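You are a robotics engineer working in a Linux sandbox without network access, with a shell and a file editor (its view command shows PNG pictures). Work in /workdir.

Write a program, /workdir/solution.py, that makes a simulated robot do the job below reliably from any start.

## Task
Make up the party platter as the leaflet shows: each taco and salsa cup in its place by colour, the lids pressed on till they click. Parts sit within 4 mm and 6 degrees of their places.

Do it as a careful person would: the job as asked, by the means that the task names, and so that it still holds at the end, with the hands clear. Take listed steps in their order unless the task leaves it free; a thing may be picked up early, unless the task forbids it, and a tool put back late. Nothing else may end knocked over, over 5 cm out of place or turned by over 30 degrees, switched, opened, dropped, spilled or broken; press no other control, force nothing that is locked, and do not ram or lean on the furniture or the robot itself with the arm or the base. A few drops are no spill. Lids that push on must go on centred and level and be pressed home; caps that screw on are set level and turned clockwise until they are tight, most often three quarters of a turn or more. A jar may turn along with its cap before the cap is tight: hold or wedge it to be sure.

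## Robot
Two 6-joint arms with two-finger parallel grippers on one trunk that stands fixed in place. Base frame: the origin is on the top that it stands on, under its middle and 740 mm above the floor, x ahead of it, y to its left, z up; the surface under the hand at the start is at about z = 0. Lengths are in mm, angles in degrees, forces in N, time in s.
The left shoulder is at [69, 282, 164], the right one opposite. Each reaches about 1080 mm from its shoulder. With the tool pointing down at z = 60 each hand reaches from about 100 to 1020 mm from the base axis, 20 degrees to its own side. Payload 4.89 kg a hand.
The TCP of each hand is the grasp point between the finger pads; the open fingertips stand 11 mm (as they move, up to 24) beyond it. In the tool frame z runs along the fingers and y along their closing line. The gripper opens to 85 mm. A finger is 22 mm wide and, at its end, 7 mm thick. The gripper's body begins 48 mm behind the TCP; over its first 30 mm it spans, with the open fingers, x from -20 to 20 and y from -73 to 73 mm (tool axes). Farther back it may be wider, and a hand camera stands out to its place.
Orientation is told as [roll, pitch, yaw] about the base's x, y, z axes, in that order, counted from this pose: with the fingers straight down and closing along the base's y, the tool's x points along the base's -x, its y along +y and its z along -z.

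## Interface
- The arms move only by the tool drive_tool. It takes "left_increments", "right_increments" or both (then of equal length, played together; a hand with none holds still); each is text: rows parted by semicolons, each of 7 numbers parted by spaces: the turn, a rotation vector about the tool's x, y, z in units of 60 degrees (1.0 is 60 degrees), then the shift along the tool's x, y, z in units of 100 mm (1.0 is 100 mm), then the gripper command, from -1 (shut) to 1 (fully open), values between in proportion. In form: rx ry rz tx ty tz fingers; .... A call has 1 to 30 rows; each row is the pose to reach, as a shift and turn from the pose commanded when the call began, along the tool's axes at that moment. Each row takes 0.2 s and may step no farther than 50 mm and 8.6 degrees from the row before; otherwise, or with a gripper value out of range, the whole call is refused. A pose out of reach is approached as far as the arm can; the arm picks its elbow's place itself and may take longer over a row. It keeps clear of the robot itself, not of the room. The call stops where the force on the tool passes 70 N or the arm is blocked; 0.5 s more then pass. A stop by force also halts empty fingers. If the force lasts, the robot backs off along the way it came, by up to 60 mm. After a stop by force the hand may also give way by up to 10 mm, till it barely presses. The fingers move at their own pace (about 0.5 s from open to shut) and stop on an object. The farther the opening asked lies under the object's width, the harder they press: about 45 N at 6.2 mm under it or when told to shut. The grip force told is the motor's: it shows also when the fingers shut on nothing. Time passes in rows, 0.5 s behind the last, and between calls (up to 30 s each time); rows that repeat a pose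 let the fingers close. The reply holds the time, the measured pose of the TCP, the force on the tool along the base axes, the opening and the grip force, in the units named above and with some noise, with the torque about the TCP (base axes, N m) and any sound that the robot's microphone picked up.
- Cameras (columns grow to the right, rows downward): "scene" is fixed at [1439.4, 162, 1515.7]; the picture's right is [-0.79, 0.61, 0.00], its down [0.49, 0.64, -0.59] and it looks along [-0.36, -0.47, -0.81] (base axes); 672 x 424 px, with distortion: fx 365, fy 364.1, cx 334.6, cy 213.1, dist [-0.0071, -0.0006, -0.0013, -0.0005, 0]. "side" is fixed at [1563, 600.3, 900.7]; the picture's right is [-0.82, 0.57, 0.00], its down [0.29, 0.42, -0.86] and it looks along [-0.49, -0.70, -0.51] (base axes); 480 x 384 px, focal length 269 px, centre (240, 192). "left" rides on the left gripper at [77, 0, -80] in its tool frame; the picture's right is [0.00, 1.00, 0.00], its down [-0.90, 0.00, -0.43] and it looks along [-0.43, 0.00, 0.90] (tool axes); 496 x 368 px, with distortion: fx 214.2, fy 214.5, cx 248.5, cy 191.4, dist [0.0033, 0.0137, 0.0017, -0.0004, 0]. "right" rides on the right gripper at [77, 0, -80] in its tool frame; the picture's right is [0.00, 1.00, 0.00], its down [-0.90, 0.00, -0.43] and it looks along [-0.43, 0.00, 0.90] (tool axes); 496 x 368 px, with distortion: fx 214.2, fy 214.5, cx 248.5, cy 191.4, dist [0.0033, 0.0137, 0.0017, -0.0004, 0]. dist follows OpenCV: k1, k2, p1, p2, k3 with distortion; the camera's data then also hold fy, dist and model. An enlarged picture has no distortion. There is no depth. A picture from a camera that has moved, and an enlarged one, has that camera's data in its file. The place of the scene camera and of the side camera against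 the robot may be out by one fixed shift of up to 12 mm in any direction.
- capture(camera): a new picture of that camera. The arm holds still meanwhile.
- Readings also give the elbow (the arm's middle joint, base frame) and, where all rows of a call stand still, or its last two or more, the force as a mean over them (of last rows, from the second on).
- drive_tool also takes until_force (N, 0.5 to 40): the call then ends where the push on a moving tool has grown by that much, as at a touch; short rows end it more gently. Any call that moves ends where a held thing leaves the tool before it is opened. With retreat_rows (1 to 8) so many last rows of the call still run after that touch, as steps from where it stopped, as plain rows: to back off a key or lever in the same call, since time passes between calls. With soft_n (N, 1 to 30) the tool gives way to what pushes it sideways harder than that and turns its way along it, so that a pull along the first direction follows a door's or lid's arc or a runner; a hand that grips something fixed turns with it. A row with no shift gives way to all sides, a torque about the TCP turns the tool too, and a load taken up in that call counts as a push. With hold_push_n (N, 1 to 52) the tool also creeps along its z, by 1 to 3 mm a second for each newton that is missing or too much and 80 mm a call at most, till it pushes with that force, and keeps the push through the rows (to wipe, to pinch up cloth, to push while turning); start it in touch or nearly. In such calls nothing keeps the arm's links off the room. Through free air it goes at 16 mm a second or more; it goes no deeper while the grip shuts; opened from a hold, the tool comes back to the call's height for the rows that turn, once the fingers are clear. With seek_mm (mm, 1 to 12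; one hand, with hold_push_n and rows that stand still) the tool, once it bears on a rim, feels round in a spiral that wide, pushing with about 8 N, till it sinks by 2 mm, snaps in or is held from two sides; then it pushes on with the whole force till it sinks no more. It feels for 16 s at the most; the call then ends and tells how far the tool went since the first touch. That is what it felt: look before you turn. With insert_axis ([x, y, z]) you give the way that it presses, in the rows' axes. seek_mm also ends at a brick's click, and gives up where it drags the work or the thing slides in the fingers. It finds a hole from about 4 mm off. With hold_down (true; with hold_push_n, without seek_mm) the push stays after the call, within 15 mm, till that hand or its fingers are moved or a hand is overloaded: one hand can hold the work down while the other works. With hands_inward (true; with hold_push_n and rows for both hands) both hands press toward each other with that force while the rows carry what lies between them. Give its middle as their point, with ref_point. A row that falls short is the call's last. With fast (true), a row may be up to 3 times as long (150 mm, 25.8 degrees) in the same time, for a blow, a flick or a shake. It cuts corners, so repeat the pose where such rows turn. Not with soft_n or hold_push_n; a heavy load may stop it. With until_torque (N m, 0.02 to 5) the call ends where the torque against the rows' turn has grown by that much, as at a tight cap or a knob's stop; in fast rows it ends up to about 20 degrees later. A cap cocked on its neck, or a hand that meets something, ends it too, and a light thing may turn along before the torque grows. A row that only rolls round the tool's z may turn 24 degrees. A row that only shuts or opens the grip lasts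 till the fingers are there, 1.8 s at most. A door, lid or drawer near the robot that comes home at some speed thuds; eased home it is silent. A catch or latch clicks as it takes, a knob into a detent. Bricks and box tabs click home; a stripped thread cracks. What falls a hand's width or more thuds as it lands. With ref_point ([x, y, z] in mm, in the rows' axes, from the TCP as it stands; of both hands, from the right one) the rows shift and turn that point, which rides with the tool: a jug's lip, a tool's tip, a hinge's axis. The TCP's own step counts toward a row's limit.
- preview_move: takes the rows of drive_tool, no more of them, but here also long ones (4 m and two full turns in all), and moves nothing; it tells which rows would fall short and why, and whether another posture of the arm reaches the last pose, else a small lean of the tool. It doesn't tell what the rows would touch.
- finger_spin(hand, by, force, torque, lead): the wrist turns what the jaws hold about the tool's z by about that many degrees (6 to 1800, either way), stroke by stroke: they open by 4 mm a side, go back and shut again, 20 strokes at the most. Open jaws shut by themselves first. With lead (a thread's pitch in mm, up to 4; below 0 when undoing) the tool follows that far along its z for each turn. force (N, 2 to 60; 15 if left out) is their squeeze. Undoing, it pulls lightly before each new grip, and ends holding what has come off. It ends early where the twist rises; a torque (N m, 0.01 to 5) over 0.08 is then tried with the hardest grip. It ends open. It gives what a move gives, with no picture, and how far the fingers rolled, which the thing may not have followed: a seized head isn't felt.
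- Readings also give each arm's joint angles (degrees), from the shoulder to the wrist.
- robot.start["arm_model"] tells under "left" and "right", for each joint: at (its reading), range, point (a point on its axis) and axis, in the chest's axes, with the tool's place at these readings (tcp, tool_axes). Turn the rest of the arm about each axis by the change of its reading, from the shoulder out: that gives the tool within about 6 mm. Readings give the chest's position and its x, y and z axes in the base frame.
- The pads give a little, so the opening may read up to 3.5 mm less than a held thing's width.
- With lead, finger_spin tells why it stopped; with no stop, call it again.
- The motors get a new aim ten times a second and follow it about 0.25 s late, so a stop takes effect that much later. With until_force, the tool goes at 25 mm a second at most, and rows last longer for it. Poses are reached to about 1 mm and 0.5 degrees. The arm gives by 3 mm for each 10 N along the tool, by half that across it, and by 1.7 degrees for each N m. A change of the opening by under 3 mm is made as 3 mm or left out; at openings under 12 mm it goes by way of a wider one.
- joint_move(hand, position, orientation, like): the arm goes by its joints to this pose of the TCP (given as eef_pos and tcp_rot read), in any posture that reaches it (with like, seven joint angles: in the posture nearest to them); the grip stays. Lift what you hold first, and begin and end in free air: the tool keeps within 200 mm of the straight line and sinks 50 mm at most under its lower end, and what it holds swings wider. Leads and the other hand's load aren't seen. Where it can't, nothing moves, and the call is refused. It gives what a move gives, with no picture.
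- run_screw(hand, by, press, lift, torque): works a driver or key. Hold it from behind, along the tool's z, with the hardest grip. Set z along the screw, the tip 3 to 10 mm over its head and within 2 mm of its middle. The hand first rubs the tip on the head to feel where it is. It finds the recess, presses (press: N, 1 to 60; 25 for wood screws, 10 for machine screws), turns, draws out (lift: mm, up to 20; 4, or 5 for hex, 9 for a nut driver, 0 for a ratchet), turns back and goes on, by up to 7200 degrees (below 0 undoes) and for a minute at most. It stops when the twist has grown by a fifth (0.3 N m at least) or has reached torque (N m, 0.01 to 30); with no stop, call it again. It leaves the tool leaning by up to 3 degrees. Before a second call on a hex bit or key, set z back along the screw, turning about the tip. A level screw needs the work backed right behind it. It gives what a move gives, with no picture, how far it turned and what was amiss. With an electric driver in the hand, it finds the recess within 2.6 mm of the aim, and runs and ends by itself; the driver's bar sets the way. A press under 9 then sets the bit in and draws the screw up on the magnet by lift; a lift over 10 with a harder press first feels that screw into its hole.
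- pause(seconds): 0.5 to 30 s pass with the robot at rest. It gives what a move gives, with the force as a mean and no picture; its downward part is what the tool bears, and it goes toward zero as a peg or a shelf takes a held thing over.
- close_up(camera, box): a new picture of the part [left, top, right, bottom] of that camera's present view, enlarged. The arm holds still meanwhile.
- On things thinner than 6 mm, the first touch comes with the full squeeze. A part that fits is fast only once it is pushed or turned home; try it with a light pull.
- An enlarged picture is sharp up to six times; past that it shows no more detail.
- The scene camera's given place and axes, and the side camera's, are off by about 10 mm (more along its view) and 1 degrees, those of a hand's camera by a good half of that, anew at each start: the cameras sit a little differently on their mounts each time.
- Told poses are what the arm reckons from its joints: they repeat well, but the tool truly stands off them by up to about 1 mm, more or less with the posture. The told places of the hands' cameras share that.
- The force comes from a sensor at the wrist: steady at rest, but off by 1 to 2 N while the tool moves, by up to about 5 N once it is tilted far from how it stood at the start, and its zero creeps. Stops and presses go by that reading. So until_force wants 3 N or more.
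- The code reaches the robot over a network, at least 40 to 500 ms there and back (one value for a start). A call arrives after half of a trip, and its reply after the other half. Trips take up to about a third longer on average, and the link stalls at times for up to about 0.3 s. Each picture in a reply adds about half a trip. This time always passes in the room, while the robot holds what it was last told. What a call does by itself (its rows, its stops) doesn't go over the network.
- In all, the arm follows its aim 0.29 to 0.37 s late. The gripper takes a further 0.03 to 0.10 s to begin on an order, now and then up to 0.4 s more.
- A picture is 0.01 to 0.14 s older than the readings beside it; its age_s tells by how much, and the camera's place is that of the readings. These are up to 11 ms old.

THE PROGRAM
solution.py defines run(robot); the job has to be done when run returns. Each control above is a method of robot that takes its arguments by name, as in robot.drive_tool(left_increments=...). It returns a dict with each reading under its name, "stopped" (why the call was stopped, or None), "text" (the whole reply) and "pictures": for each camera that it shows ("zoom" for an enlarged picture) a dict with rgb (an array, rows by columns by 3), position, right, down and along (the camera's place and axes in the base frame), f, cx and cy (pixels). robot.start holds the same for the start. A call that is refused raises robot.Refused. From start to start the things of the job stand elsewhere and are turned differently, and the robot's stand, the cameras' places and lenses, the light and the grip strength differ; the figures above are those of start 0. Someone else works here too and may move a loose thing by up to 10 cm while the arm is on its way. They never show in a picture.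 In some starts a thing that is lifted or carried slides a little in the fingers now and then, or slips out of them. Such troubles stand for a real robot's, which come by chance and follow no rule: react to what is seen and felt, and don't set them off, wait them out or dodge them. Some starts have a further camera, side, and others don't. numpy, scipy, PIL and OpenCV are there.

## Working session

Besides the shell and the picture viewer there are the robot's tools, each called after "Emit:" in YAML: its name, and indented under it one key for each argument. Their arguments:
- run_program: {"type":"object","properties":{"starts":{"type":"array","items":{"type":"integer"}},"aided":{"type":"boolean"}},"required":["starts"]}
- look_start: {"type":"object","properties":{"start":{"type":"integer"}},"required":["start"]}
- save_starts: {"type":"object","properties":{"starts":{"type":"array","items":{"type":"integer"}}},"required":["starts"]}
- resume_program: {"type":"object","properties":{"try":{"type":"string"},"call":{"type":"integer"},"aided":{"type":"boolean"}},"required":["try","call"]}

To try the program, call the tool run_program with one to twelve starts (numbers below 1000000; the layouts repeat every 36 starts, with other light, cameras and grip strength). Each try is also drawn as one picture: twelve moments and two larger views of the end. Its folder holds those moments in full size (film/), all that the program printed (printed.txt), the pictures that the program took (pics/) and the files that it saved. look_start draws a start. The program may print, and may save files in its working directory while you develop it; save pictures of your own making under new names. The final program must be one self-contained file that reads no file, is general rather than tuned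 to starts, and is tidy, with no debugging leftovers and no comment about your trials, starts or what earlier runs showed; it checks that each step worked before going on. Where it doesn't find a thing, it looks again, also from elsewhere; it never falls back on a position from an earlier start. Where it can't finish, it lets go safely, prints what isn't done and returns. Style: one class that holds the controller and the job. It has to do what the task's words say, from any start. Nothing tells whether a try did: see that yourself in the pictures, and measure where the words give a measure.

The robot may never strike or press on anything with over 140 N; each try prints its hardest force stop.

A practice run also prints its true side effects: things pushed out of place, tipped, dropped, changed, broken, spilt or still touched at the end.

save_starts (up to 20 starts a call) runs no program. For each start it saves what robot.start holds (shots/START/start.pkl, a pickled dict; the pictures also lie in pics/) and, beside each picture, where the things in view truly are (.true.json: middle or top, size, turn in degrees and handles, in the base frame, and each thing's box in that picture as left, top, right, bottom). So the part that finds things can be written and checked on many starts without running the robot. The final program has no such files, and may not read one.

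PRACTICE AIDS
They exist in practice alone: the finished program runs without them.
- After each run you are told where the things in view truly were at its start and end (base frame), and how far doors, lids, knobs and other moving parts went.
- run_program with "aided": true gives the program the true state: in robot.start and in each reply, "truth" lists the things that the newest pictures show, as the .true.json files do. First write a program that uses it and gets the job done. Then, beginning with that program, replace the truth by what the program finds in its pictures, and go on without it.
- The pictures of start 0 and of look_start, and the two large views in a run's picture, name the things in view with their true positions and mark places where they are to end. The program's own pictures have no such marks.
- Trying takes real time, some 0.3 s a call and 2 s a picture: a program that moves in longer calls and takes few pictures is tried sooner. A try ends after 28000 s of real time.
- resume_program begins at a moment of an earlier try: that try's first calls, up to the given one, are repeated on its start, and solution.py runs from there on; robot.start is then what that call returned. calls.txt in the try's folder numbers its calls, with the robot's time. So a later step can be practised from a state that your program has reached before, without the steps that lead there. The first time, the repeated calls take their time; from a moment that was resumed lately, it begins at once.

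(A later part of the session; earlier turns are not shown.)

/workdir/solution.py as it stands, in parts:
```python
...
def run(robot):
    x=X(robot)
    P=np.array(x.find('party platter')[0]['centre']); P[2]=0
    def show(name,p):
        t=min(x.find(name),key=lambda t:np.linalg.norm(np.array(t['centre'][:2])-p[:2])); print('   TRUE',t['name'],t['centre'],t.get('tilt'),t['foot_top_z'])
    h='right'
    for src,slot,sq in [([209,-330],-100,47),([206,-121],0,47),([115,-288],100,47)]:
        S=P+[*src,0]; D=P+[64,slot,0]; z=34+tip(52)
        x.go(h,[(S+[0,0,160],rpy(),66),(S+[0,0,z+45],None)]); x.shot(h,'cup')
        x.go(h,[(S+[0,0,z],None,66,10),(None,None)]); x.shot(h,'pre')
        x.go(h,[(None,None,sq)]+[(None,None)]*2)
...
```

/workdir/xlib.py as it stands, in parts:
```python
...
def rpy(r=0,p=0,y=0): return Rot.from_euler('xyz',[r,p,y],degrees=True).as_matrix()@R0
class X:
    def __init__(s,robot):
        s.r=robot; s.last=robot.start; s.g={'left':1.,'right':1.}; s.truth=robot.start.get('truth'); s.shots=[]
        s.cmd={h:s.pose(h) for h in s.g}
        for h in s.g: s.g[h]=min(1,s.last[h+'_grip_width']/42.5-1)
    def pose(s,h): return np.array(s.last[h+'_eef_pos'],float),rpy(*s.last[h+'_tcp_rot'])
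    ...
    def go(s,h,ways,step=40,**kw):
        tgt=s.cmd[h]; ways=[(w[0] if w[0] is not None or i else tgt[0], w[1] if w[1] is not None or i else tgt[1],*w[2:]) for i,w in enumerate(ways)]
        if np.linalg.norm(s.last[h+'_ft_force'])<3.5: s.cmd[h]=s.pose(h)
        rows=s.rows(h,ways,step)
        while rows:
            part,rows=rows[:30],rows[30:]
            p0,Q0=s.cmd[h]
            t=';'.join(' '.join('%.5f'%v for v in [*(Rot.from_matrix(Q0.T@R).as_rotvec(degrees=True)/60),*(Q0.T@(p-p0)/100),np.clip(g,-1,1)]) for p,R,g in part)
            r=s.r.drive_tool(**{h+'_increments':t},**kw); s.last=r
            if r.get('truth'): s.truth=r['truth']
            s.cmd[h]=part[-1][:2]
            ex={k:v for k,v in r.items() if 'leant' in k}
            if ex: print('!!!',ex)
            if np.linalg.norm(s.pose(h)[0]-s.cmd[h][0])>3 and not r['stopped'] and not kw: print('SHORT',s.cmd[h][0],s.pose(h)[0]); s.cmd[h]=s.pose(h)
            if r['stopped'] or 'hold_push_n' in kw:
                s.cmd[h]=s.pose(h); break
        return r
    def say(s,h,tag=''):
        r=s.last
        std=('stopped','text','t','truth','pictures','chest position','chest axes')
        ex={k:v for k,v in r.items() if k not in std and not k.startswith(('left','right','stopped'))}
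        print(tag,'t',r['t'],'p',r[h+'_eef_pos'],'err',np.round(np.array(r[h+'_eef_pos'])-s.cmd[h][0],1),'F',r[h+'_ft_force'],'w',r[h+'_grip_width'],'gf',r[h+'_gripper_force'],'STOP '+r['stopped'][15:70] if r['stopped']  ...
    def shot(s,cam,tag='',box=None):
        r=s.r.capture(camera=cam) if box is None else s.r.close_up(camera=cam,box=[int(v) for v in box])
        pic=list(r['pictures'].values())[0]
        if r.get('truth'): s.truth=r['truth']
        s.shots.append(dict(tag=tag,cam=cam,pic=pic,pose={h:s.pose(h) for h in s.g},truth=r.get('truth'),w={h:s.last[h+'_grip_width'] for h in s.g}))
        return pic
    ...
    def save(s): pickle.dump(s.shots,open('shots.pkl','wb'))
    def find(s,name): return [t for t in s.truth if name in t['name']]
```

View /workdir/v/c.png

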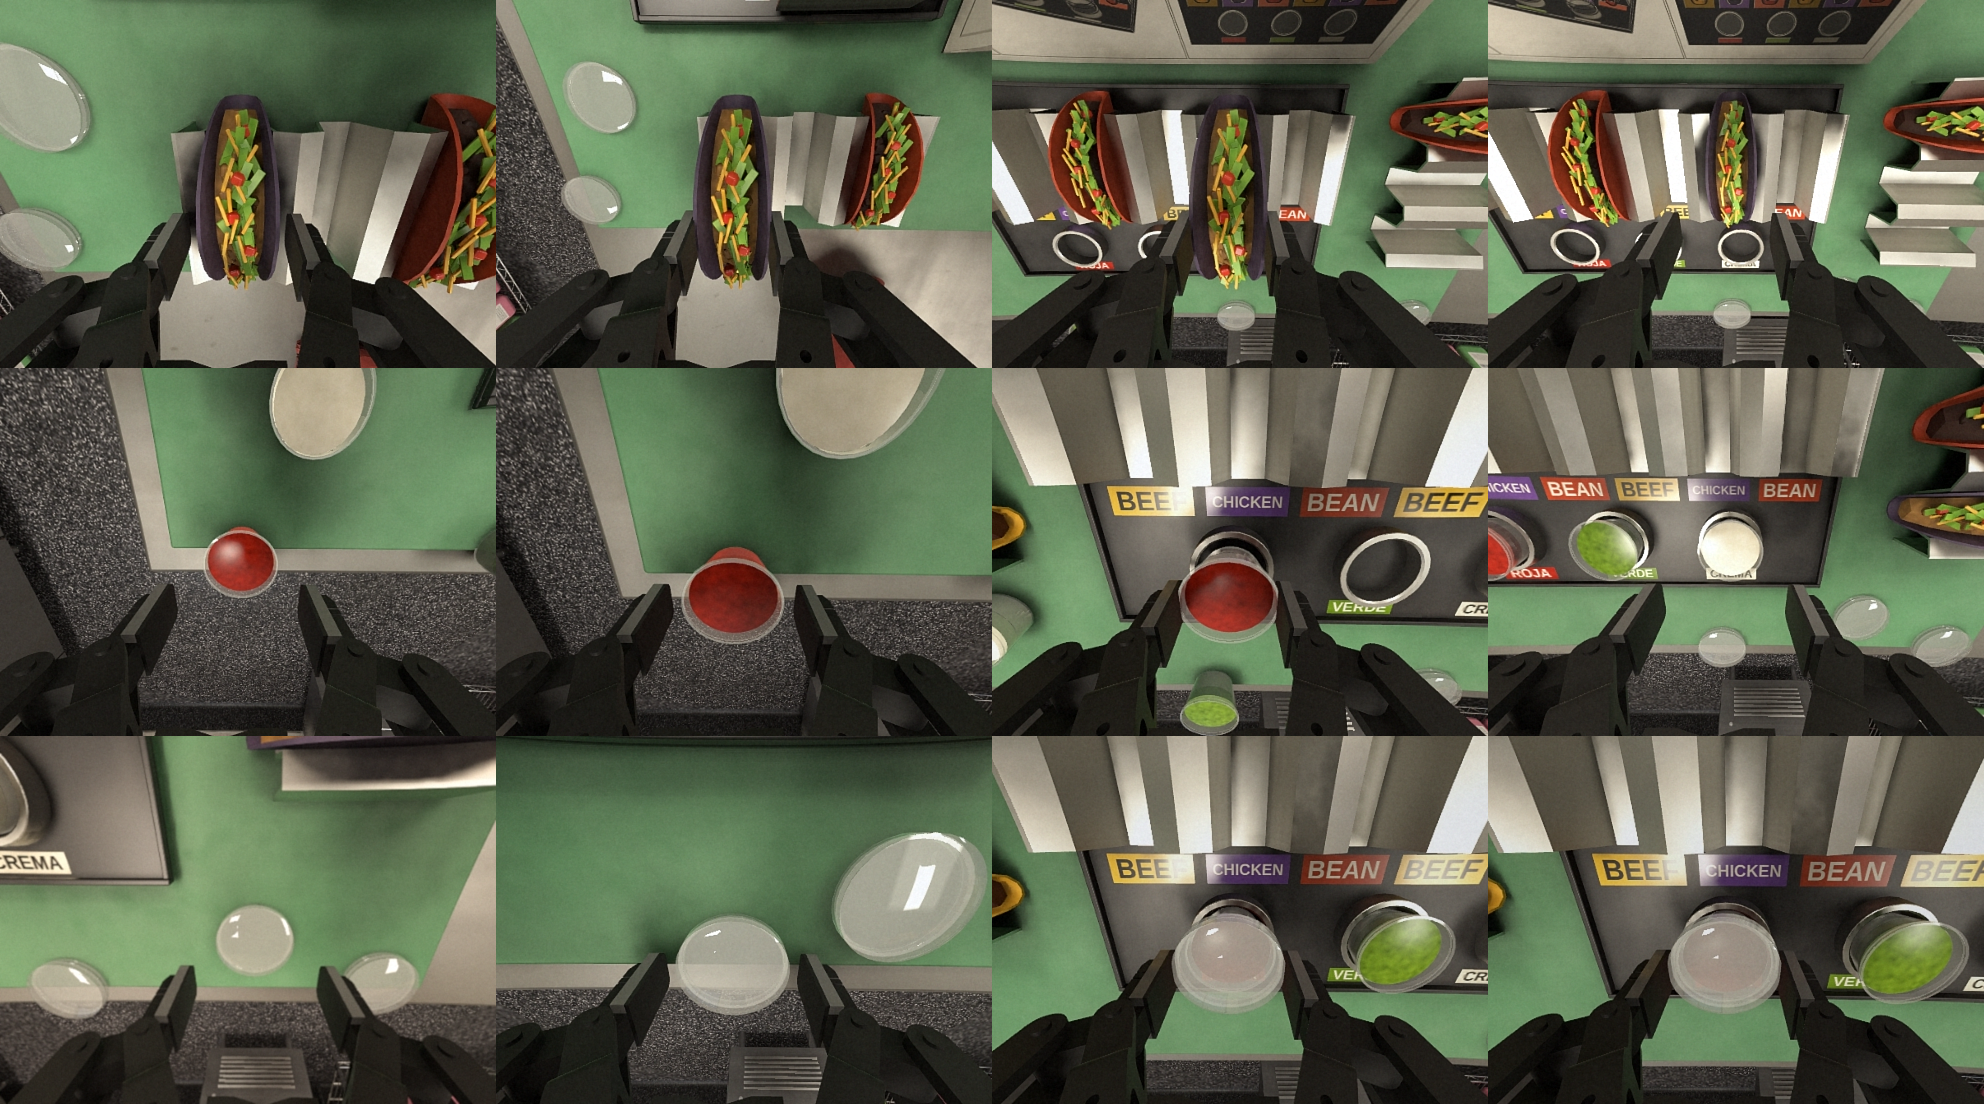

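```bash
cd /workdir
python3 - <<'E'
s=open('xlib.py').read()
s=s.replace("""            if ex: print('!!!',ex)""","""            if ex: print('!!!',ex,r[h+'_eef_pos'],r[h+'_tcp_rot'])
            if r['stopped'] and 'as much as' not in r['stopped']: print('!!! STOP',r['t'],r['stopped'][:90],r[h+'_eef_pos'])
            if r.get('heard') and r['heard']!='snap': print('!!! heard',r['t'],r['heard'])""")
s=s.replace("truth=r.get('truth'),w=","t=s.last['t'],truth=r.get('truth'),w=")
open('xlib.py','w').write(s)
E
cat > e2.py <<'E'
def tip(w): return 10.5+np.sqrt(57.15**2-(w/2-5)**2)-43.1
def upper(side,p,R):
    base=np.array([60,420*side,164.]); w=np.array(p)-242*R[:,2]-base
    j1=np.arctan2(w[1],w[0])+side*np.arcsin(133.7/np.hypot(w[0],w[1]))
    f=np.array([np.cos(j1),np.sin(j1),0]); n=np.array([-np.sin(j1),np.cos(j1),0])
    a=np.cross(R[:,2],n); a/=np.linalg.norm(a)
    w1=w-100*a; r,h=w1@f,w1[2]; d=np.hypot(r,h)
    el=np.arctan2(h,r)+np.arccos(np.clip((425**2+d*d-392**2)/(2*425*d),-1,1))
    return base-side*138*n,f*np.cos(el)+np.array([0,0,np.sin(el)]),np.degrees(j1),d
def run(robot):
    x=X(robot)
    try: job(x)
    finally: x.save()
def job(x):
    x.shot('scene','scene')
    pl=x.find('party platter')[0]; P=np.array(pl['centre']); P[2]=0; A=pl['yaw']-90
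    Rz=Rot.from_euler('z',A,degrees=True).as_matrix(); W=lambda *d:P+Rz@np.array(d,float)
    Z=lambda z:np.array([0,0,z])
    def clear(p):
        sh,u,j1,d=upper(-1,p,rpy()); E=np.array([W(-283.5,y,277) for y in range(-210,211,10)])-sh
        return np.linalg.norm(E-np.outer(E@u,u),axis=1).min() if d<800 else 0
    known={}
    def shot(h,tag):
        x.shot(h,tag)
        for t in x.truth:
            if not any(k in t['name'] for k in('taco','cup','party')) or 'rail' in t['name']: continue
            L=known.setdefault(t['name'],[]); n={'cup lid':3}.get(t['name'],2 if 'taco' in t['name'] else 1)
            d=[np.linalg.norm(np.subtract(o['centre'],t['centre'])) for o in L]
            if d and min(d)<4: L[int(np.argmin(d))].update(t)
            elif len(L)<n: L.append(dict(t))
            else:
                seen=[q['centre'] for q in x.truth if q['name']==t['name']]
                c=[(dd,i) for i,dd in enumerate(d) if not any(np.linalg.norm(np.subtract(L[i]['centre'],q))<4 for q in seen)]
                if held and held[0]['name']==t['name']: held[0].update(t)
                elif c: i=min(c)[1]; print('MOVED',x.last['t'],tag,t['name'],L[i]['centre'],t['centre'],t['yaw'],t.get('tilt')); L[i].update(t)
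    held=[]
    def travel(h,p,R,w=None,z=160):
        q=x.cmd[h][0]; z=max(z,p[2]); x.go(h,[(np.r_[q[:2],max(q[2],z)],None,w),(np.r_[p[:2],z],R),(p,None,None,25)])
    x.go('left',[(np.r_[x.cmd['left'][0][:2],300],None),([560,480,260],rpy())])
    h='right'
    for d,R in [([0,0,210],rpy(0,0,A)),([60,-60,150],rpy(0,0,-90)),([60,0,170],rpy(0,25,0)),([60,40,150],rpy(0,0,90)),([40,0,170],rpy(0,0,170))]:
        x.go(h,[(W(*d),R)]); shot(h,'cal')
    for d,R in [([20,-150,240],rpy(0,0,90)),([-60,-320,240],rpy()),([120,-260,240],rpy(0,15,0)),([90,40,240],rpy(0,10,0)),([0,250,240],rpy())]:
        x.go(h,[(W(*d),R)]); shot(h,'survey')
    park=lambda: travel('right',W(40,-200,220),rpy())
    park(); h='left'
    for p,R in [([600,130,170],rpy(0,0,-90)),([600,110,200],rpy(0,10,0)),([620,130,170],rpy(0,0,-150))]:
        x.go(h,[(p,R)]); shot(h,'cal')
    for p,R in [([620,250,240],rpy(0,10,0)),([560,420,240],rpy(0,10,0))]:
        x.go(h,[(p,R)]); shot(h,'survey')
    x.go(h,[([560,480,260],rpy())])
    def carry(h,t,D,dyaw):
        kind='taco' if 'taco' in t['name'] else 'lid' if 'lid' in t['name'] else 'cup'
        op,sq,wid,up={'taco':(52,35,40,44),'cup':(66,47,52,22),'lid':(70,54,58,1.5)}[kind]; half={'taco':28.5,'cup':16.5,'lid':6}[kind]
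        for k in range(3):
            S=np.array(t['centre'],float); yaw=0
            if kind=='taco':
                yaw=(t['yaw']-90+180)%360-180
                if yaw<-140: yaw+=360
                if yaw>140: yaw-=180; dyaw=0
            if kind=='lid' and t.get('tilt',0)>5: yaw=A-90
            tz=S[2]-half+up
            if kind=='taco': tz=max(tz,57) if S[2]>39 else tz
            if kind=='lid' and t.get('tilt',0)>5: tz=13.2
            z=tz+tip(wid); G=np.r_[S[:2],z]
            travel(h,G+Z(85),rpy(0,0,yaw),op); shot(h,'hover_'+kind)
            if np.linalg.norm(np.subtract(t['centre'],S))>2: continue
            if kind!='taco' or t.get('tilt',0)>3:
                x.go(h,[(G+Z(85),rpy(0,15,yaw+(40 if yaw<60 else -40)))]); shot(h,'hover2_'+kind); x.go(h,[(G+Z(85),rpy(0,0,yaw))])
            x.go(h,[(G+Z(30),None,None,25)]); x.go(h,[(G,None,None,5),(None,None)],until_force=4)
            if x.last['stopped']: x.say(h,'blocked '+t['name'])
            shot(h,'pre_'+kind)
            if np.linalg.norm(np.subtract(t['centre'],S))>2: continue
            break
        x.go(h,[(None,None,sq),(None,None),(None,None)]); w0=x.last[h+'_grip_width']; f0=x.last[h+'_gripper_force']
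        held.append(t); off=z-(S[2]-half)
        top=(80 if kind=='taco' else 62)+off
        def gone(tag):
            if x.last['stopped'] and 'left the tool' in x.last['stopped'] or x.last[h+'_gripper_force']<1.5:
                x.say(h,'LOST '+tag); x.go(h,[(x.cmd[h][0]+Z(40),None,op)]); shot(h,'lost'); print('   lost',t); held.clear(); return True
        x.go(h,[(np.r_[G[:2],top+8],None,None,20)])
        if gone('lift'): return False
        x.go(h,[(np.r_[D[:2],top+8],rpy(0,0,dyaw))])
        if gone('carry'): return False
        x.go(h,[(np.r_[D[:2],top if kind=='taco' else D[2]+off+(20 if kind=='cup' else 16)],None,None,15)]); shot(h,'held_'+kind)
        if gone('low'): return False
        rel=np.array(t['centre'])-x.pose(h)[0]+Z(off-half)
        if np.linalg.norm(rel)>2.2 or t.get('tilt',0)>3: print('SLID',x.last['t'],t['name'],np.round(rel,1),t.get('tilt'),'w',w0,x.last[h+'_grip_width'],'f',f0,x.last[h+'_gripper_force'])
        T=D+Z(off)-rel
        x.go(h,[(T+Z(14),None,None,15)]); x.go(h,[(T-Z(3),None,None,2.5)],until_force=3)
        e=x.pose(h)[0][2]-T[2]
        x.go(h,[(None,None,op-2),(None,None),(x.cmd[h][0]+Z(75),None,None,20)]); shot(h,'after_'+kind); held.clear()
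        print('placed',x.last['t'],t['name'],np.round(np.array(t['centre'])-D-Z(half),1),t['yaw'],t.get('tilt'),'dz %.1f'%e,'w',w0,'f',f0)
        return True
    def bring(t,D,spot):
        if t.get('tilt',0)>40: print('FALLEN',t); return False
        if clear(np.array(t['centre'])+Z(15))<62 and t['centre'][1]>0:
            park(); ok=carry('left',t,spot(),A if 'lid' in t['name'] else A-90); travel('left',np.array([560,480,260]),rpy())
            if not ok: return False
        return carry('right',t,D,A)
    def spot():
        O=[o['centre'][:2] for L in known.values() for o in L]
        return max((W(176,y,12) for y in range(40,240,10) if clear(W(176,y,33))>66 and W(176,y,0)[1]>10),key=lambda p:min(100,min(np.linalg.norm(p[:2]-o) for o in O)))
    done=[]
    for i,c in enumerate(['yellow','purple','red']*2):
        t=[o for o in known[c+' taco'] if not any(o is d for d in done)][0]; done.append(t)
        bring(t,W(-43,(i-2.5)*60,20.5),lambda:W(35,305,14)) or bring(t,W(-43,(i-2.5)*60,20.5),lambda:W(35,305,14))
    okc=[]
    for i,c in enumerate(['red','green','white']):
        t=known[c+' salsa cup'][0]; okc.append(bring(t,W(64,(i-1)*100,19),spot) or bring(t,W(64,(i-1)*100,19),spot))
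        if t.get('tilt',0)>40:
            for yaw in (0,-70,70): travel('right',np.array(t['centre'])*[1,1,0]+[-30,0,150],rpy(0,0,yaw),85); shot('right','fallen')
    h='right'
    for i,t in enumerate(sorted(known['cup lid'],key=lambda t:t['centre'][1])):
        if not okc[i]: continue
        D=W(64,(i-1)*100,48)
        if not(bring(t,D,spot) or bring(t,D,spot)): continue
        x.go(h,[(None,None,20),(None,None),(None,None),(D+Z(18+tip(20)),None,None,20)])
        x.go(h,[(x.cmd[h][0]-Z(15),None,None,1.5)],until_force=4); z0=x.pose(h)[0][2]
        for k in range(7):
            x.go(h,[(x.cmd[h][0]-Z(3),None,None,1.5),(None,None),(None,None)],until_force=40)
            if x.last.get('heard') or x.last[h+'_ft_force'][2]>48: break
        print('press',x.last.get('heard'),x.last[h+'_ft_force'],z0,x.pose(h)[0][2])
        x.go(h,[(D+Z(110),None,None,20),(None,None,70)]); shot(h,'pressed')
    for d,R in [([20,-90,160],rpy(0,10,A)),([20,90,160],rpy(0,10,A)),([-20,0,200],rpy(0,10,A))]:
        x.go(h,[(W(*d),R,85)]); shot(h,'final')
E
cat xlib.py e2.py > solution.py
```

```text
(no output)
```

Emit:
run_program:
  starts: [2,6]
  aided: true

```text
start 2: the program ran to its end; ended at 393 s after 284 calls; force stops 0; side effects: none; picture: runs/012_start2/film.png
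truly, at the start (base frame, mm): party platter middle [487.0, -55.0, 37.0], turned 87.0 degrees; yellow taco middle [287.0, -365.0, 41.0], turned -7.0 degrees; purple taco middle [540.0, 247.0, 43.0], turned 177.0 degrees; red taco middle [420.0, 254.0, 43.0], turned 177.0 degrees; yellow taco middle [505.0, -362.0, 43.0], turned 177.0 degrees; purple taco middle [445.0, -358.0, 43.0], turned 177.0 degrees; red taco middle [480.0, 251.0, 43.0], turned 177.0 degrees; red salsa cup middle [589.0, -397.0, 29.0], turned 41.0 degrees; green salsa cup middle [638.0, -224.0, 29.0], turned 87.0 degrees; white salsa cup middle [633.0, -309.0, 29.0], turned 87.0 degrees; cup lid middle [685.0, 21.0, 18.0], turned 111.0 degrees; cup lid middle [661.0, 180.0, 18.0], turned 87.0 degrees; cup lid middle [651.0, 294.0, 18.0], turned -128.0 degrees; taco rail middle [480.0, 251.0, 34.0], turned 177.0 degrees; green prep board middle [427.0, -52.0, 6.0], turned 87.0 degrees; platter leaflet middle [261.0, -42.0, 145.0], turned 87.0 degrees
truly, at the end (base frame, mm): party platter middle [487.0, -55.0, 37.0], turned 87.0 degrees; yellow taco middle [436.0, -202.0, 50.0], turned 87.0 degrees; purple taco middle [440.0, -143.0, 50.0], turned 87.0 degrees; red taco middle [444.0, -83.0, 50.0], turned 87.0 degrees; yellow taco middle [446.0, -23.0, 50.0], turned 87.0 degrees; purple taco middle [449.0, 38.0, 50.0], turned 87.0 degrees; red taco middle [452.0, 98.0, 50.0], turned 87.0 degrees; red salsa cup middle [546.0, -159.0, 36.0], turned 38.0 degrees; green salsa cup middle [551.0, -58.0, 36.0], turned 83.0 degrees; white salsa cup middle [557.0, 41.0, 36.0], turned 84.0 degrees; cup lid middle [546.0, -159.0, 53.0], turned 108.0 degrees; cup lid middle [551.0, -58.0, 53.0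], turned 80.0 degrees; cup lid middle [557.0, 41.0, 53.0], turned -133.0 degrees; green prep board middle [427.0, -52.0, 6.0], turned 87.0 degrees; platter leaflet middle [261.0, -42.0, 145.0], turned 87.0 degrees; loose red shirt middle [378.0, 497.0, 44.0], its own corners (two of the hem, then the upper outer ends) [[473.0, 506.0, 5.0], [368.0, 478.0, 2.0], [459.0, 626.0, 12.0], [448.0, 437.0, 1.0]], the middle of its top edge [267.0, 530.0, 5.0], 12% lying open
placed 71.2 yellow taco [-0.2  0.5  1. ] 87.0 0 dz 0.9 w 37.9 f 10.7
placed 91.5 purple taco [ 0.7 -0.4  1. ] 87.0 0 dz -0.0 w 37.9 f 11.7
placed 112.0 red taco [ 0.5 -0.3  1. ] 87.0 0 dz 0.4 w 37.9 f 10.4
placed 132.4 yellow taco [ 0.4 -0.2  1. ] 87.0 0 dz 0.3 w 37.9 f 10.4
placed 152.8 purple taco [0.2 0.9 1. ] 87.0 0 dz 0.9 w 37.9 f 11.2
placed 173.1 red taco [0.1 1.  1. ] 87.0 0 dz 1.1 w 37.9 f 10.5
placed 195.9 red salsa cup [0.3 0.2 0.5] 38.0 0 dz -0.1 w 51.1 f 17.5
placed 216.0 green salsa cup [1.1 0.3 0.5] 83.0 0 dz -0.5 w 51.1 f 19.4
placed 237.6 white salsa cup [ 0.9 -0.5  0.5] 84.0 0 dz 0.1 w 51.1 f 18.5
placed 258.1 cup lid [ 0.3 -0.8  0. ] 108.0 0 dz 0.0 w 58.1 f 19.1
press snap [-3.4, 0.7, 19.7] 84.3 82.6
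placed 292.4 cup lid [1.1 0.3 0. ] 84.0 0 dz 0.2 w 58.1 f 18.7
placed 317.3 cup lid [0.1 0.3 0. ] 80.0 0 dz -0.8 w 57.6 f 18.5
press snap [-5.1, -1.9, 18.2] 84.4 82.8
placed 354.4 cup lid [1.1 0.3 0. ] -131.0 0 dz 0.3 w 57.6 f 18.7
placed 379.0 cup lid [ 0.9 -0.5  0. ] -133.0 0 dz 0.1 w 57.6 f 19.1
press snap [-2.6, -1.2, 11.2] 84.3 82.6

start 6: the program ran to its end; ended at 508 s after 311 calls; force stops 0; side effects: none; picture: runs/012_start6/film.png
truly, at the start (base frame, mm): party platter middle [499.0, -95.0, 37.0], turned 89.0 degrees; yellow taco middle [407.0, -398.0, 43.0], turned 179.0 degrees; purple taco middle [573.0, 328.0, 36.0], turned 146.0 degrees; red taco middle [422.0, 212.0, 43.0], turned 179.0 degrees; yellow taco middle [527.0, -401.0, 43.0], turned 179.0 degrees; purple taco middle [467.0, -400.0, 43.0], turned 179.0 degrees; red taco middle [481.0, 210.0, 43.0], turned 179.0 degrees; red salsa cup middle [617.0, -474.0, 29.0], turned 23.0 degrees; green salsa cup middle [698.0, -255.0, 29.0], turned 56.0 degrees; white salsa cup middle [654.0, -344.0, 29.0], turned 89.0 degrees; cup lid middle [668.0, 32.0, 18.0], turned -168.0 degrees; cup lid middle [665.0, 146.0, 18.0], turned 89.0 degrees; cup lid middle [698.0, 250.0, 18.0], turned 135.0 degrees; taco rail middle [481.0, 210.0, 34.0], turned 179.0 degrees; green prep board middle [439.0, -94.0, 6.0], turned 89.0 degrees; platter leaflet middle [273.0, -90.0, 145.0], turned 89.0 degrees
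truly, at the end (base frame, mm): party platter middle [499.0, -95.0, 37.0], turned 89.0 degrees; yellow taco middle [453.0, -244.0, 50.0], turned 89.0 degrees; purple taco middle [454.0, -185.0, 50.0], turned 89.0 degrees; red taco middle [457.0, -125.0, 50.0], turned 89.0 degrees; yellow taco middle [457.0, -64.0, 50.0], turned 89.0 degrees; purple taco middle [457.0, -5.0, 50.0], turned 89.0 degrees; red taco middle [458.0, 56.0, 50.0], turned 88.0 degrees; red salsa cup middle [562.0, -196.0, 36.0], turned 22.0 degrees; green salsa cup middle [564.0, -96.0, 36.0], turned 54.0 degrees; white salsa cup middle [565.0, 4.0, 36.0], turned 87.0 degrees; cup lid middle [562.0, -196.0, 53.0], turned -175.0 degrees; cup lid middle [564.0, -96.0, 53.0], turned 87.0 degrees; cup lid middle [565.0, 4.0, 53.0], turned 133.0 degrees; green prep board middle [439.0, -94.0, 6.0], turned 89.0 degrees; platter leaflet middle [273.0, -90.0, 145.0], turned 89.0 degrees; loose red shirt middle [378.0, 447.0, 44.0], its own corners (two of the hem, then the upper outer ends) [[473.0, 456.0, 5.0], [368.0, 428.0, 2.0], [459.0, 576.0, 12.0], [448.0, 387.0, 1.0]], the middle of its top edge [267.0, 480.0, 5.0], 12% lying open
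placed 84.9 yellow taco [-0.4  0.2  1. ] 89.0 0 dz 0.7 w 37.6 f 14.3
SLID 109.3 purple taco [-1.2  0.5 -0.1] 7 w 38.1 38.1 f 13.8 13.2
placed 115.5 purple taco [0.7 0.7 0.5] -1.0 0 dz 6.3 w 38.1 f 13.8
placed 142.7 purple taco [-0.4 -0.8  1. ] 89.0 0 dz 0.4 w 38.1 f 11.7
SLID 159.9 red taco [-1.9  0.4 -1.6] 0 w 38.1 37.6 f 13.9 13.0
placed 166.3 red taco [ 0.5 -0.8  1. ] 89.0 0 dz 0.3 w 38.1 f 13.9
placed 189.3 yellow taco [0.5 0.3 1. ] 89.0 0 dz 0.7 w 37.6 f 14.0
placed 213.2 purple taco [-0.6 -0.7  1. ] 89.0 0 dz 0.7 w 38.1 f 12.0
placed 237.2 red taco [-0.6  0.3  1. ] 88.0 0 dz 1.0 w 38.1 f 13.2
placed 264.5 red salsa cup [-0.2 -0.9  0.5] 22.0 0 dz 0.2 w 51.2 f 19.8
placed 288.9 green salsa cup [0.  0.1 0.5] 55.0 0 dz 0.8 w 50.4 f 20.6
placed 314.6 white salsa cup [0.3 0.1 0.5] 87.0 0 dz 0.0 w 51.2 f 18.9
MOVED 326.1 pre_lid cup lid [668.0, 32.0, 18.0] [657.0, -60.0, 18.0] -174.0 0
placed 350.4 cup lid [0.8 0.1 0. ] -175.0 0 dz 0.4 w 57.6 f 20.5
press snap [-6.5, -1.4, 19.3] 84.5 82.9
placed 390.8 cup lid [0.1 0.1 0. ] 88.0 0 dz -0.3 w 57.9 f 19.9
placed 420.4 cup lid [1.  0.1 0. ] 87.0 0 dz 0.0 w 57.9 f 20.1
press snap [-2.6, -0.3, 17.6] 84.3 83.0
placed 461.6 cup lid [-0.9  1.1  0. ] 134.0 0 dz 0.0 w 57.9 f 20.3
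placed 490.6 cup lid [0.3 0.1 0. ] 133.0 0 dz 0.5 w 57.9 f 20.3
press snap [-0.8, 0.4, 11.5] 84.3 83.3
```

```bash
cd /workdir; for R in $(ls -d runs/* | tail -2); do echo $R; cut -c1-200 $R/printed.txt | head -50; done
```

```text
runs/012_start2
placed 71.2 yellow taco [-0.2  0.5  1. ] 87.0 0 dz 0.9 w 37.9 f 10.7
placed 91.5 purple taco [ 0.7 -0.4  1. ] 87.0 0 dz -0.0 w 37.9 f 11.7
placed 112.0 red taco [ 0.5 -0.3  1. ] 87.0 0 dz 0.4 w 37.9 f 10.4
placed 132.4 yellow taco [ 0.4 -0.2  1. ] 87.0 0 dz 0.3 w 37.9 f 10.4
placed 152.8 purple taco [0.2 0.9 1. ] 87.0 0 dz 0.9 w 37.9 f 11.2
placed 173.1 red taco [0.1 1.  1. ] 87.0 0 dz 1.1 w 37.9 f 10.5
placed 195.9 red salsa cup [0.3 0.2 0.5] 38.0 0 dz -0.1 w 51.1 f 17.5
placed 216.0 green salsa cup [1.1 0.3 0.5] 83.0 0 dz -0.5 w 51.1 f 19.4
placed 237.6 white salsa cup [ 0.9 -0.5  0.5] 84.0 0 dz 0.1 w 51.1 f 18.5
placed 258.1 cup lid [ 0.3 -0.8  0. ] 108.0 0 dz 0.0 w 58.1 f 19.1
press snap [-3.4, 0.7, 19.7] 84.3 82.6
placed 292.4 cup lid [1.1 0.3 0. ] 84.0 0 dz 0.2 w 58.1 f 18.7
placed 317.3 cup lid [0.1 0.3 0. ] 80.0 0 dz -0.8 w 57.6 f 18.5
press snap [-5.1, -1.9, 18.2] 84.4 82.8
placed 354.4 cup lid [1.1 0.3 0. ] -131.0 0 dz 0.3 w 57.6 f 18.7
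placed 379.0 cup lid [ 0.9 -0.5  0. ] -133.0 0 dz 0.1 w 57.6 f 19.1
press snap [-2.6, -1.2, 11.2] 84.3 82.6
runs/012_start6
placed 84.9 yellow taco [-0.4  0.2  1. ] 89.0 0 dz 0.7 w 37.6 f 14.3
SLID 109.3 purple taco [-1.2  0.5 -0.1] 7 w 38.1 38.1 f 13.8 13.2
placed 115.5 purple taco [0.7 0.7 0.5] -1.0 0 dz 6.3 w 38.1 f 13.8
placed 142.7 purple taco [-0.4 -0.8  1. ] 89.0 0 dz 0.4 w 38.1 f 11.7
SLID 159.9 red taco [-1.9  0.4 -1.6] 0 w 38.1 37.6 f 13.9 13.0
placed 166.3 red taco [ 0.5 -0.8  1. ] 89.0 0 dz 0.3 w 38.1 f 13.9
placed 189.3 yellow taco [0.5 0.3 1. ] 89.0 0 dz 0.7 w 37.6 f 14.0
placed 213.2 purple taco [-0.6 -0.7  1. ] 89.0 0 dz 0.7 w 38.1 f 12.0
placed 237.2 red taco [-0.6  0.3  1. ] 88.0 0 dz 1.0 w 38.1 f 13.2
placed 264.5 red salsa cup [-0.2 -0.9  0.5] 22.0 0 dz 0.2 w 51.2 f 19.8
placed 288.9 green salsa cup [0.  0.1 0.5] 55.0 0 dz 0.8 w 50.4 f 20.6
placed 314.6 white salsa cup [0.3 0.1 0.5] 87.0 0 dz 0.0 w 51.2 f 18.9
MOVED 326.1 pre_lid cup lid [668.0, 32.0, 18.0] [657.0, -60.0, 18.0] -174.0 0
placed 350.4 cup lid [0.8 0.1 0. ] -175.0 0 dz 0.4 w 57.6 f 20.5
press snap [-6.5, -1.4, 19.3] 84.5 82.9
placed 390.8 cup lid [0.1 0.1 0. ] 88.0 0 dz -0.3 w 57.9 f 19.9
placed 420.4 cup lid [1.  0.1 0. ] 87.0 0 dz 0.0 w 57.9 f 20.1
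press snap [-2.6, -0.3, 17.6] 84.3 83.0
placed 461.6 cup lid [-0.9  1.1  0. ] 134.0 0 dz 0.0 w 57.9 f 20.3
placed 490.6 cup lid [0.3 0.1 0. ] 133.0 0 dz 0.5 w 57.9 f 20.3
press snap [-0.8, 0.4, 11.5] 84.3 83.3
```

```bash
cd /workdir && ls && cat xlib.py
```

```text
ba.py
dump.py
dump2.py
e1.py
e2.py
geo.py
kin.py
m25.npy
m25b.npy
mont.py
pics
runs
shots
solution.py
start0
tg.py
v
vlib.py
xlib.py
import numpy as np, json, pickle
from scipy.spatial.transform import Rotation as Rot
R0=np.diag([-1.,1.,-1.])
def rpy(r=0,p=0,y=0): return Rot.from_euler('xyz',[r,p,y],degrees=True).as_matrix()@R0
class X:
    def __init__(s,robot):
        s.r=robot; s.last=robot.start; s.g={'left':1.,'right':1.}; s.truth=robot.start.get('truth'); s.shots=[]
        s.cmd={h:s.pose(h) for h in s.g}
        for h in s.g: s.g[h]=min(1,s.last[h+'_grip_width']/42.5-1)
    def pose(s,h): return np.array(s.last[h+'_eef_pos'],float),rpy(*s.last[h+'_tcp_rot'])
    def rows(s,h,ways,step=40,astep=8):
        p0,R0_=s.cmd[h]; p,R=p0,R0_; out=[]
        for w in ways:
            q=np.array(w[0],float) if w[0] is not None else p; Q=w[1] if w[1] is not None else R
            if len(w)>2 and w[2] is not None: s.g[h]=w[2]/42.5-1
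            st=w[3] if len(w)>3 else step
            rv=Rot.from_matrix(R.T@Q).as_rotvec()
            n=max(1,int(np.ceil(max(np.linalg.norm(q-p)/st,np.degrees(np.linalg.norm(rv))/astep))))
            for i in range(1,n+1):
                out.append((p+(q-p)*i/n,R@Rot.from_rotvec(rv*i/n).as_matrix(),s.g[h]))
            p,R=q,Q
        return out
    def go(s,h,ways,step=40,**kw):
        tgt=s.cmd[h]; ways=[(w[0] if w[0] is not None or i else tgt[0], w[1] if w[1] is not None or i else tgt[1],*w[2:]) for i,w in enumerate(ways)]
        if np.linalg.norm(s.last[h+'_ft_force'])<3.5: s.cmd[h]=s.pose(h)
        rows=s.rows(h,ways,step)
        while rows:
            part,rows=rows[:30],rows[30:]
            p0,Q0=s.cmd[h]
            t=';'.join(' '.join('%.5f'%v for v in [*(Rot.from_matrix(Q0.T@R).as_rotvec(degrees=True)/60),*(Q0.T@(p-p0)/100),np.clip(g,-1,1)]) for p,R,g in part)
            r=s.r.drive_tool(**{h+'_increments':t},**kw); s.last=r
            if r.get('truth'): s.truth=r['truth']
            s.cmd[h]=part[-1][:2]
            ex={k:v for k,v in r.items() if 'leant' in k}
            if ex: print('!!!',ex,r[h+'_eef_pos'],r[h+'_tcp_rot'])
            if r['stopped'] and 'as much as' not in r['stopped']: print('!!! STOP',r['t'],r['stopped'][:90],r[h+'_eef_pos'])
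            if r.get('heard') and r['heard']!='snap': print('!!! heard',r['t'],r['heard'])
            if np.linalg.norm(s.pose(h)[0]-s.cmd[h][0])>3 and not r['stopped'] and not kw: print('SHORT',s.cmd[h][0],s.pose(h)[0]); s.cmd[h]=s.pose(h)
            if r['stopped'] or 'hold_push_n' in kw:
                s.cmd[h]=s.pose(h); break
        return r
    def say(s,h,tag=''):
        r=s.last
        std=('stopped','text','t','truth','pictures','chest position','chest axes')
        ex={k:v for k,v in r.items() if k not in std and not k.startswith(('left','right','stopped'))}
        print(tag,'t',r['t'],'p',r[h+'_eef_pos'],'err',np.round(np.array(r[h+'_eef_pos'])-s.cmd[h][0],1),'F',r[h+'_ft_force'],'w',r[h+'_grip_width'],'gf',r[h+'_gripper_force'],'STOP '+r['stopped'][15:70] if r['stopped'] else '',ex or '')
    def shot(s,cam,tag='',box=None):
        r=s.r.capture(camera=cam) if box is None else s.r.close_up(camera=cam,box=[int(v) for v in box])
        pic=list(r['pictures'].values())[0]
        if r.get('truth'): s.truth=r['truth']
        s.shots.append(dict(tag=tag,cam=cam,pic=pic,pose={h:s.pose(h) for h in s.g},t=s.last['t'],truth=r.get('truth'),w={h:s.last[h+'_grip_width'] for h in s.g}))
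        return pic
    def zoom_at(s,cam,P,half,tag='',pic=None):
        c=pic or s.r.start['pictures'][cam]
        d=np.array(P)-c['position']; z=d@c['along']; u=c['cx']+c['f']*(d@c['right'])/z; v=c['cy']+c['f']*(d@c['down'])/z
        H,W=c['rgb'].shape[:2]; hw=max(half*c['f']/z,W/12); hh=hw*H/W
        u=np.clip(u,hw,W-hw); v=np.clip(v,hh,H-hh)
        return s.shot(cam,tag,[u-hw,v-hh,u+hw,v+hh])
    def save(s): pickle.dump(s.shots,open('shots.pkl','wb'))
    def find(s,name): return [t for t in s.truth if name in t['name']]
```

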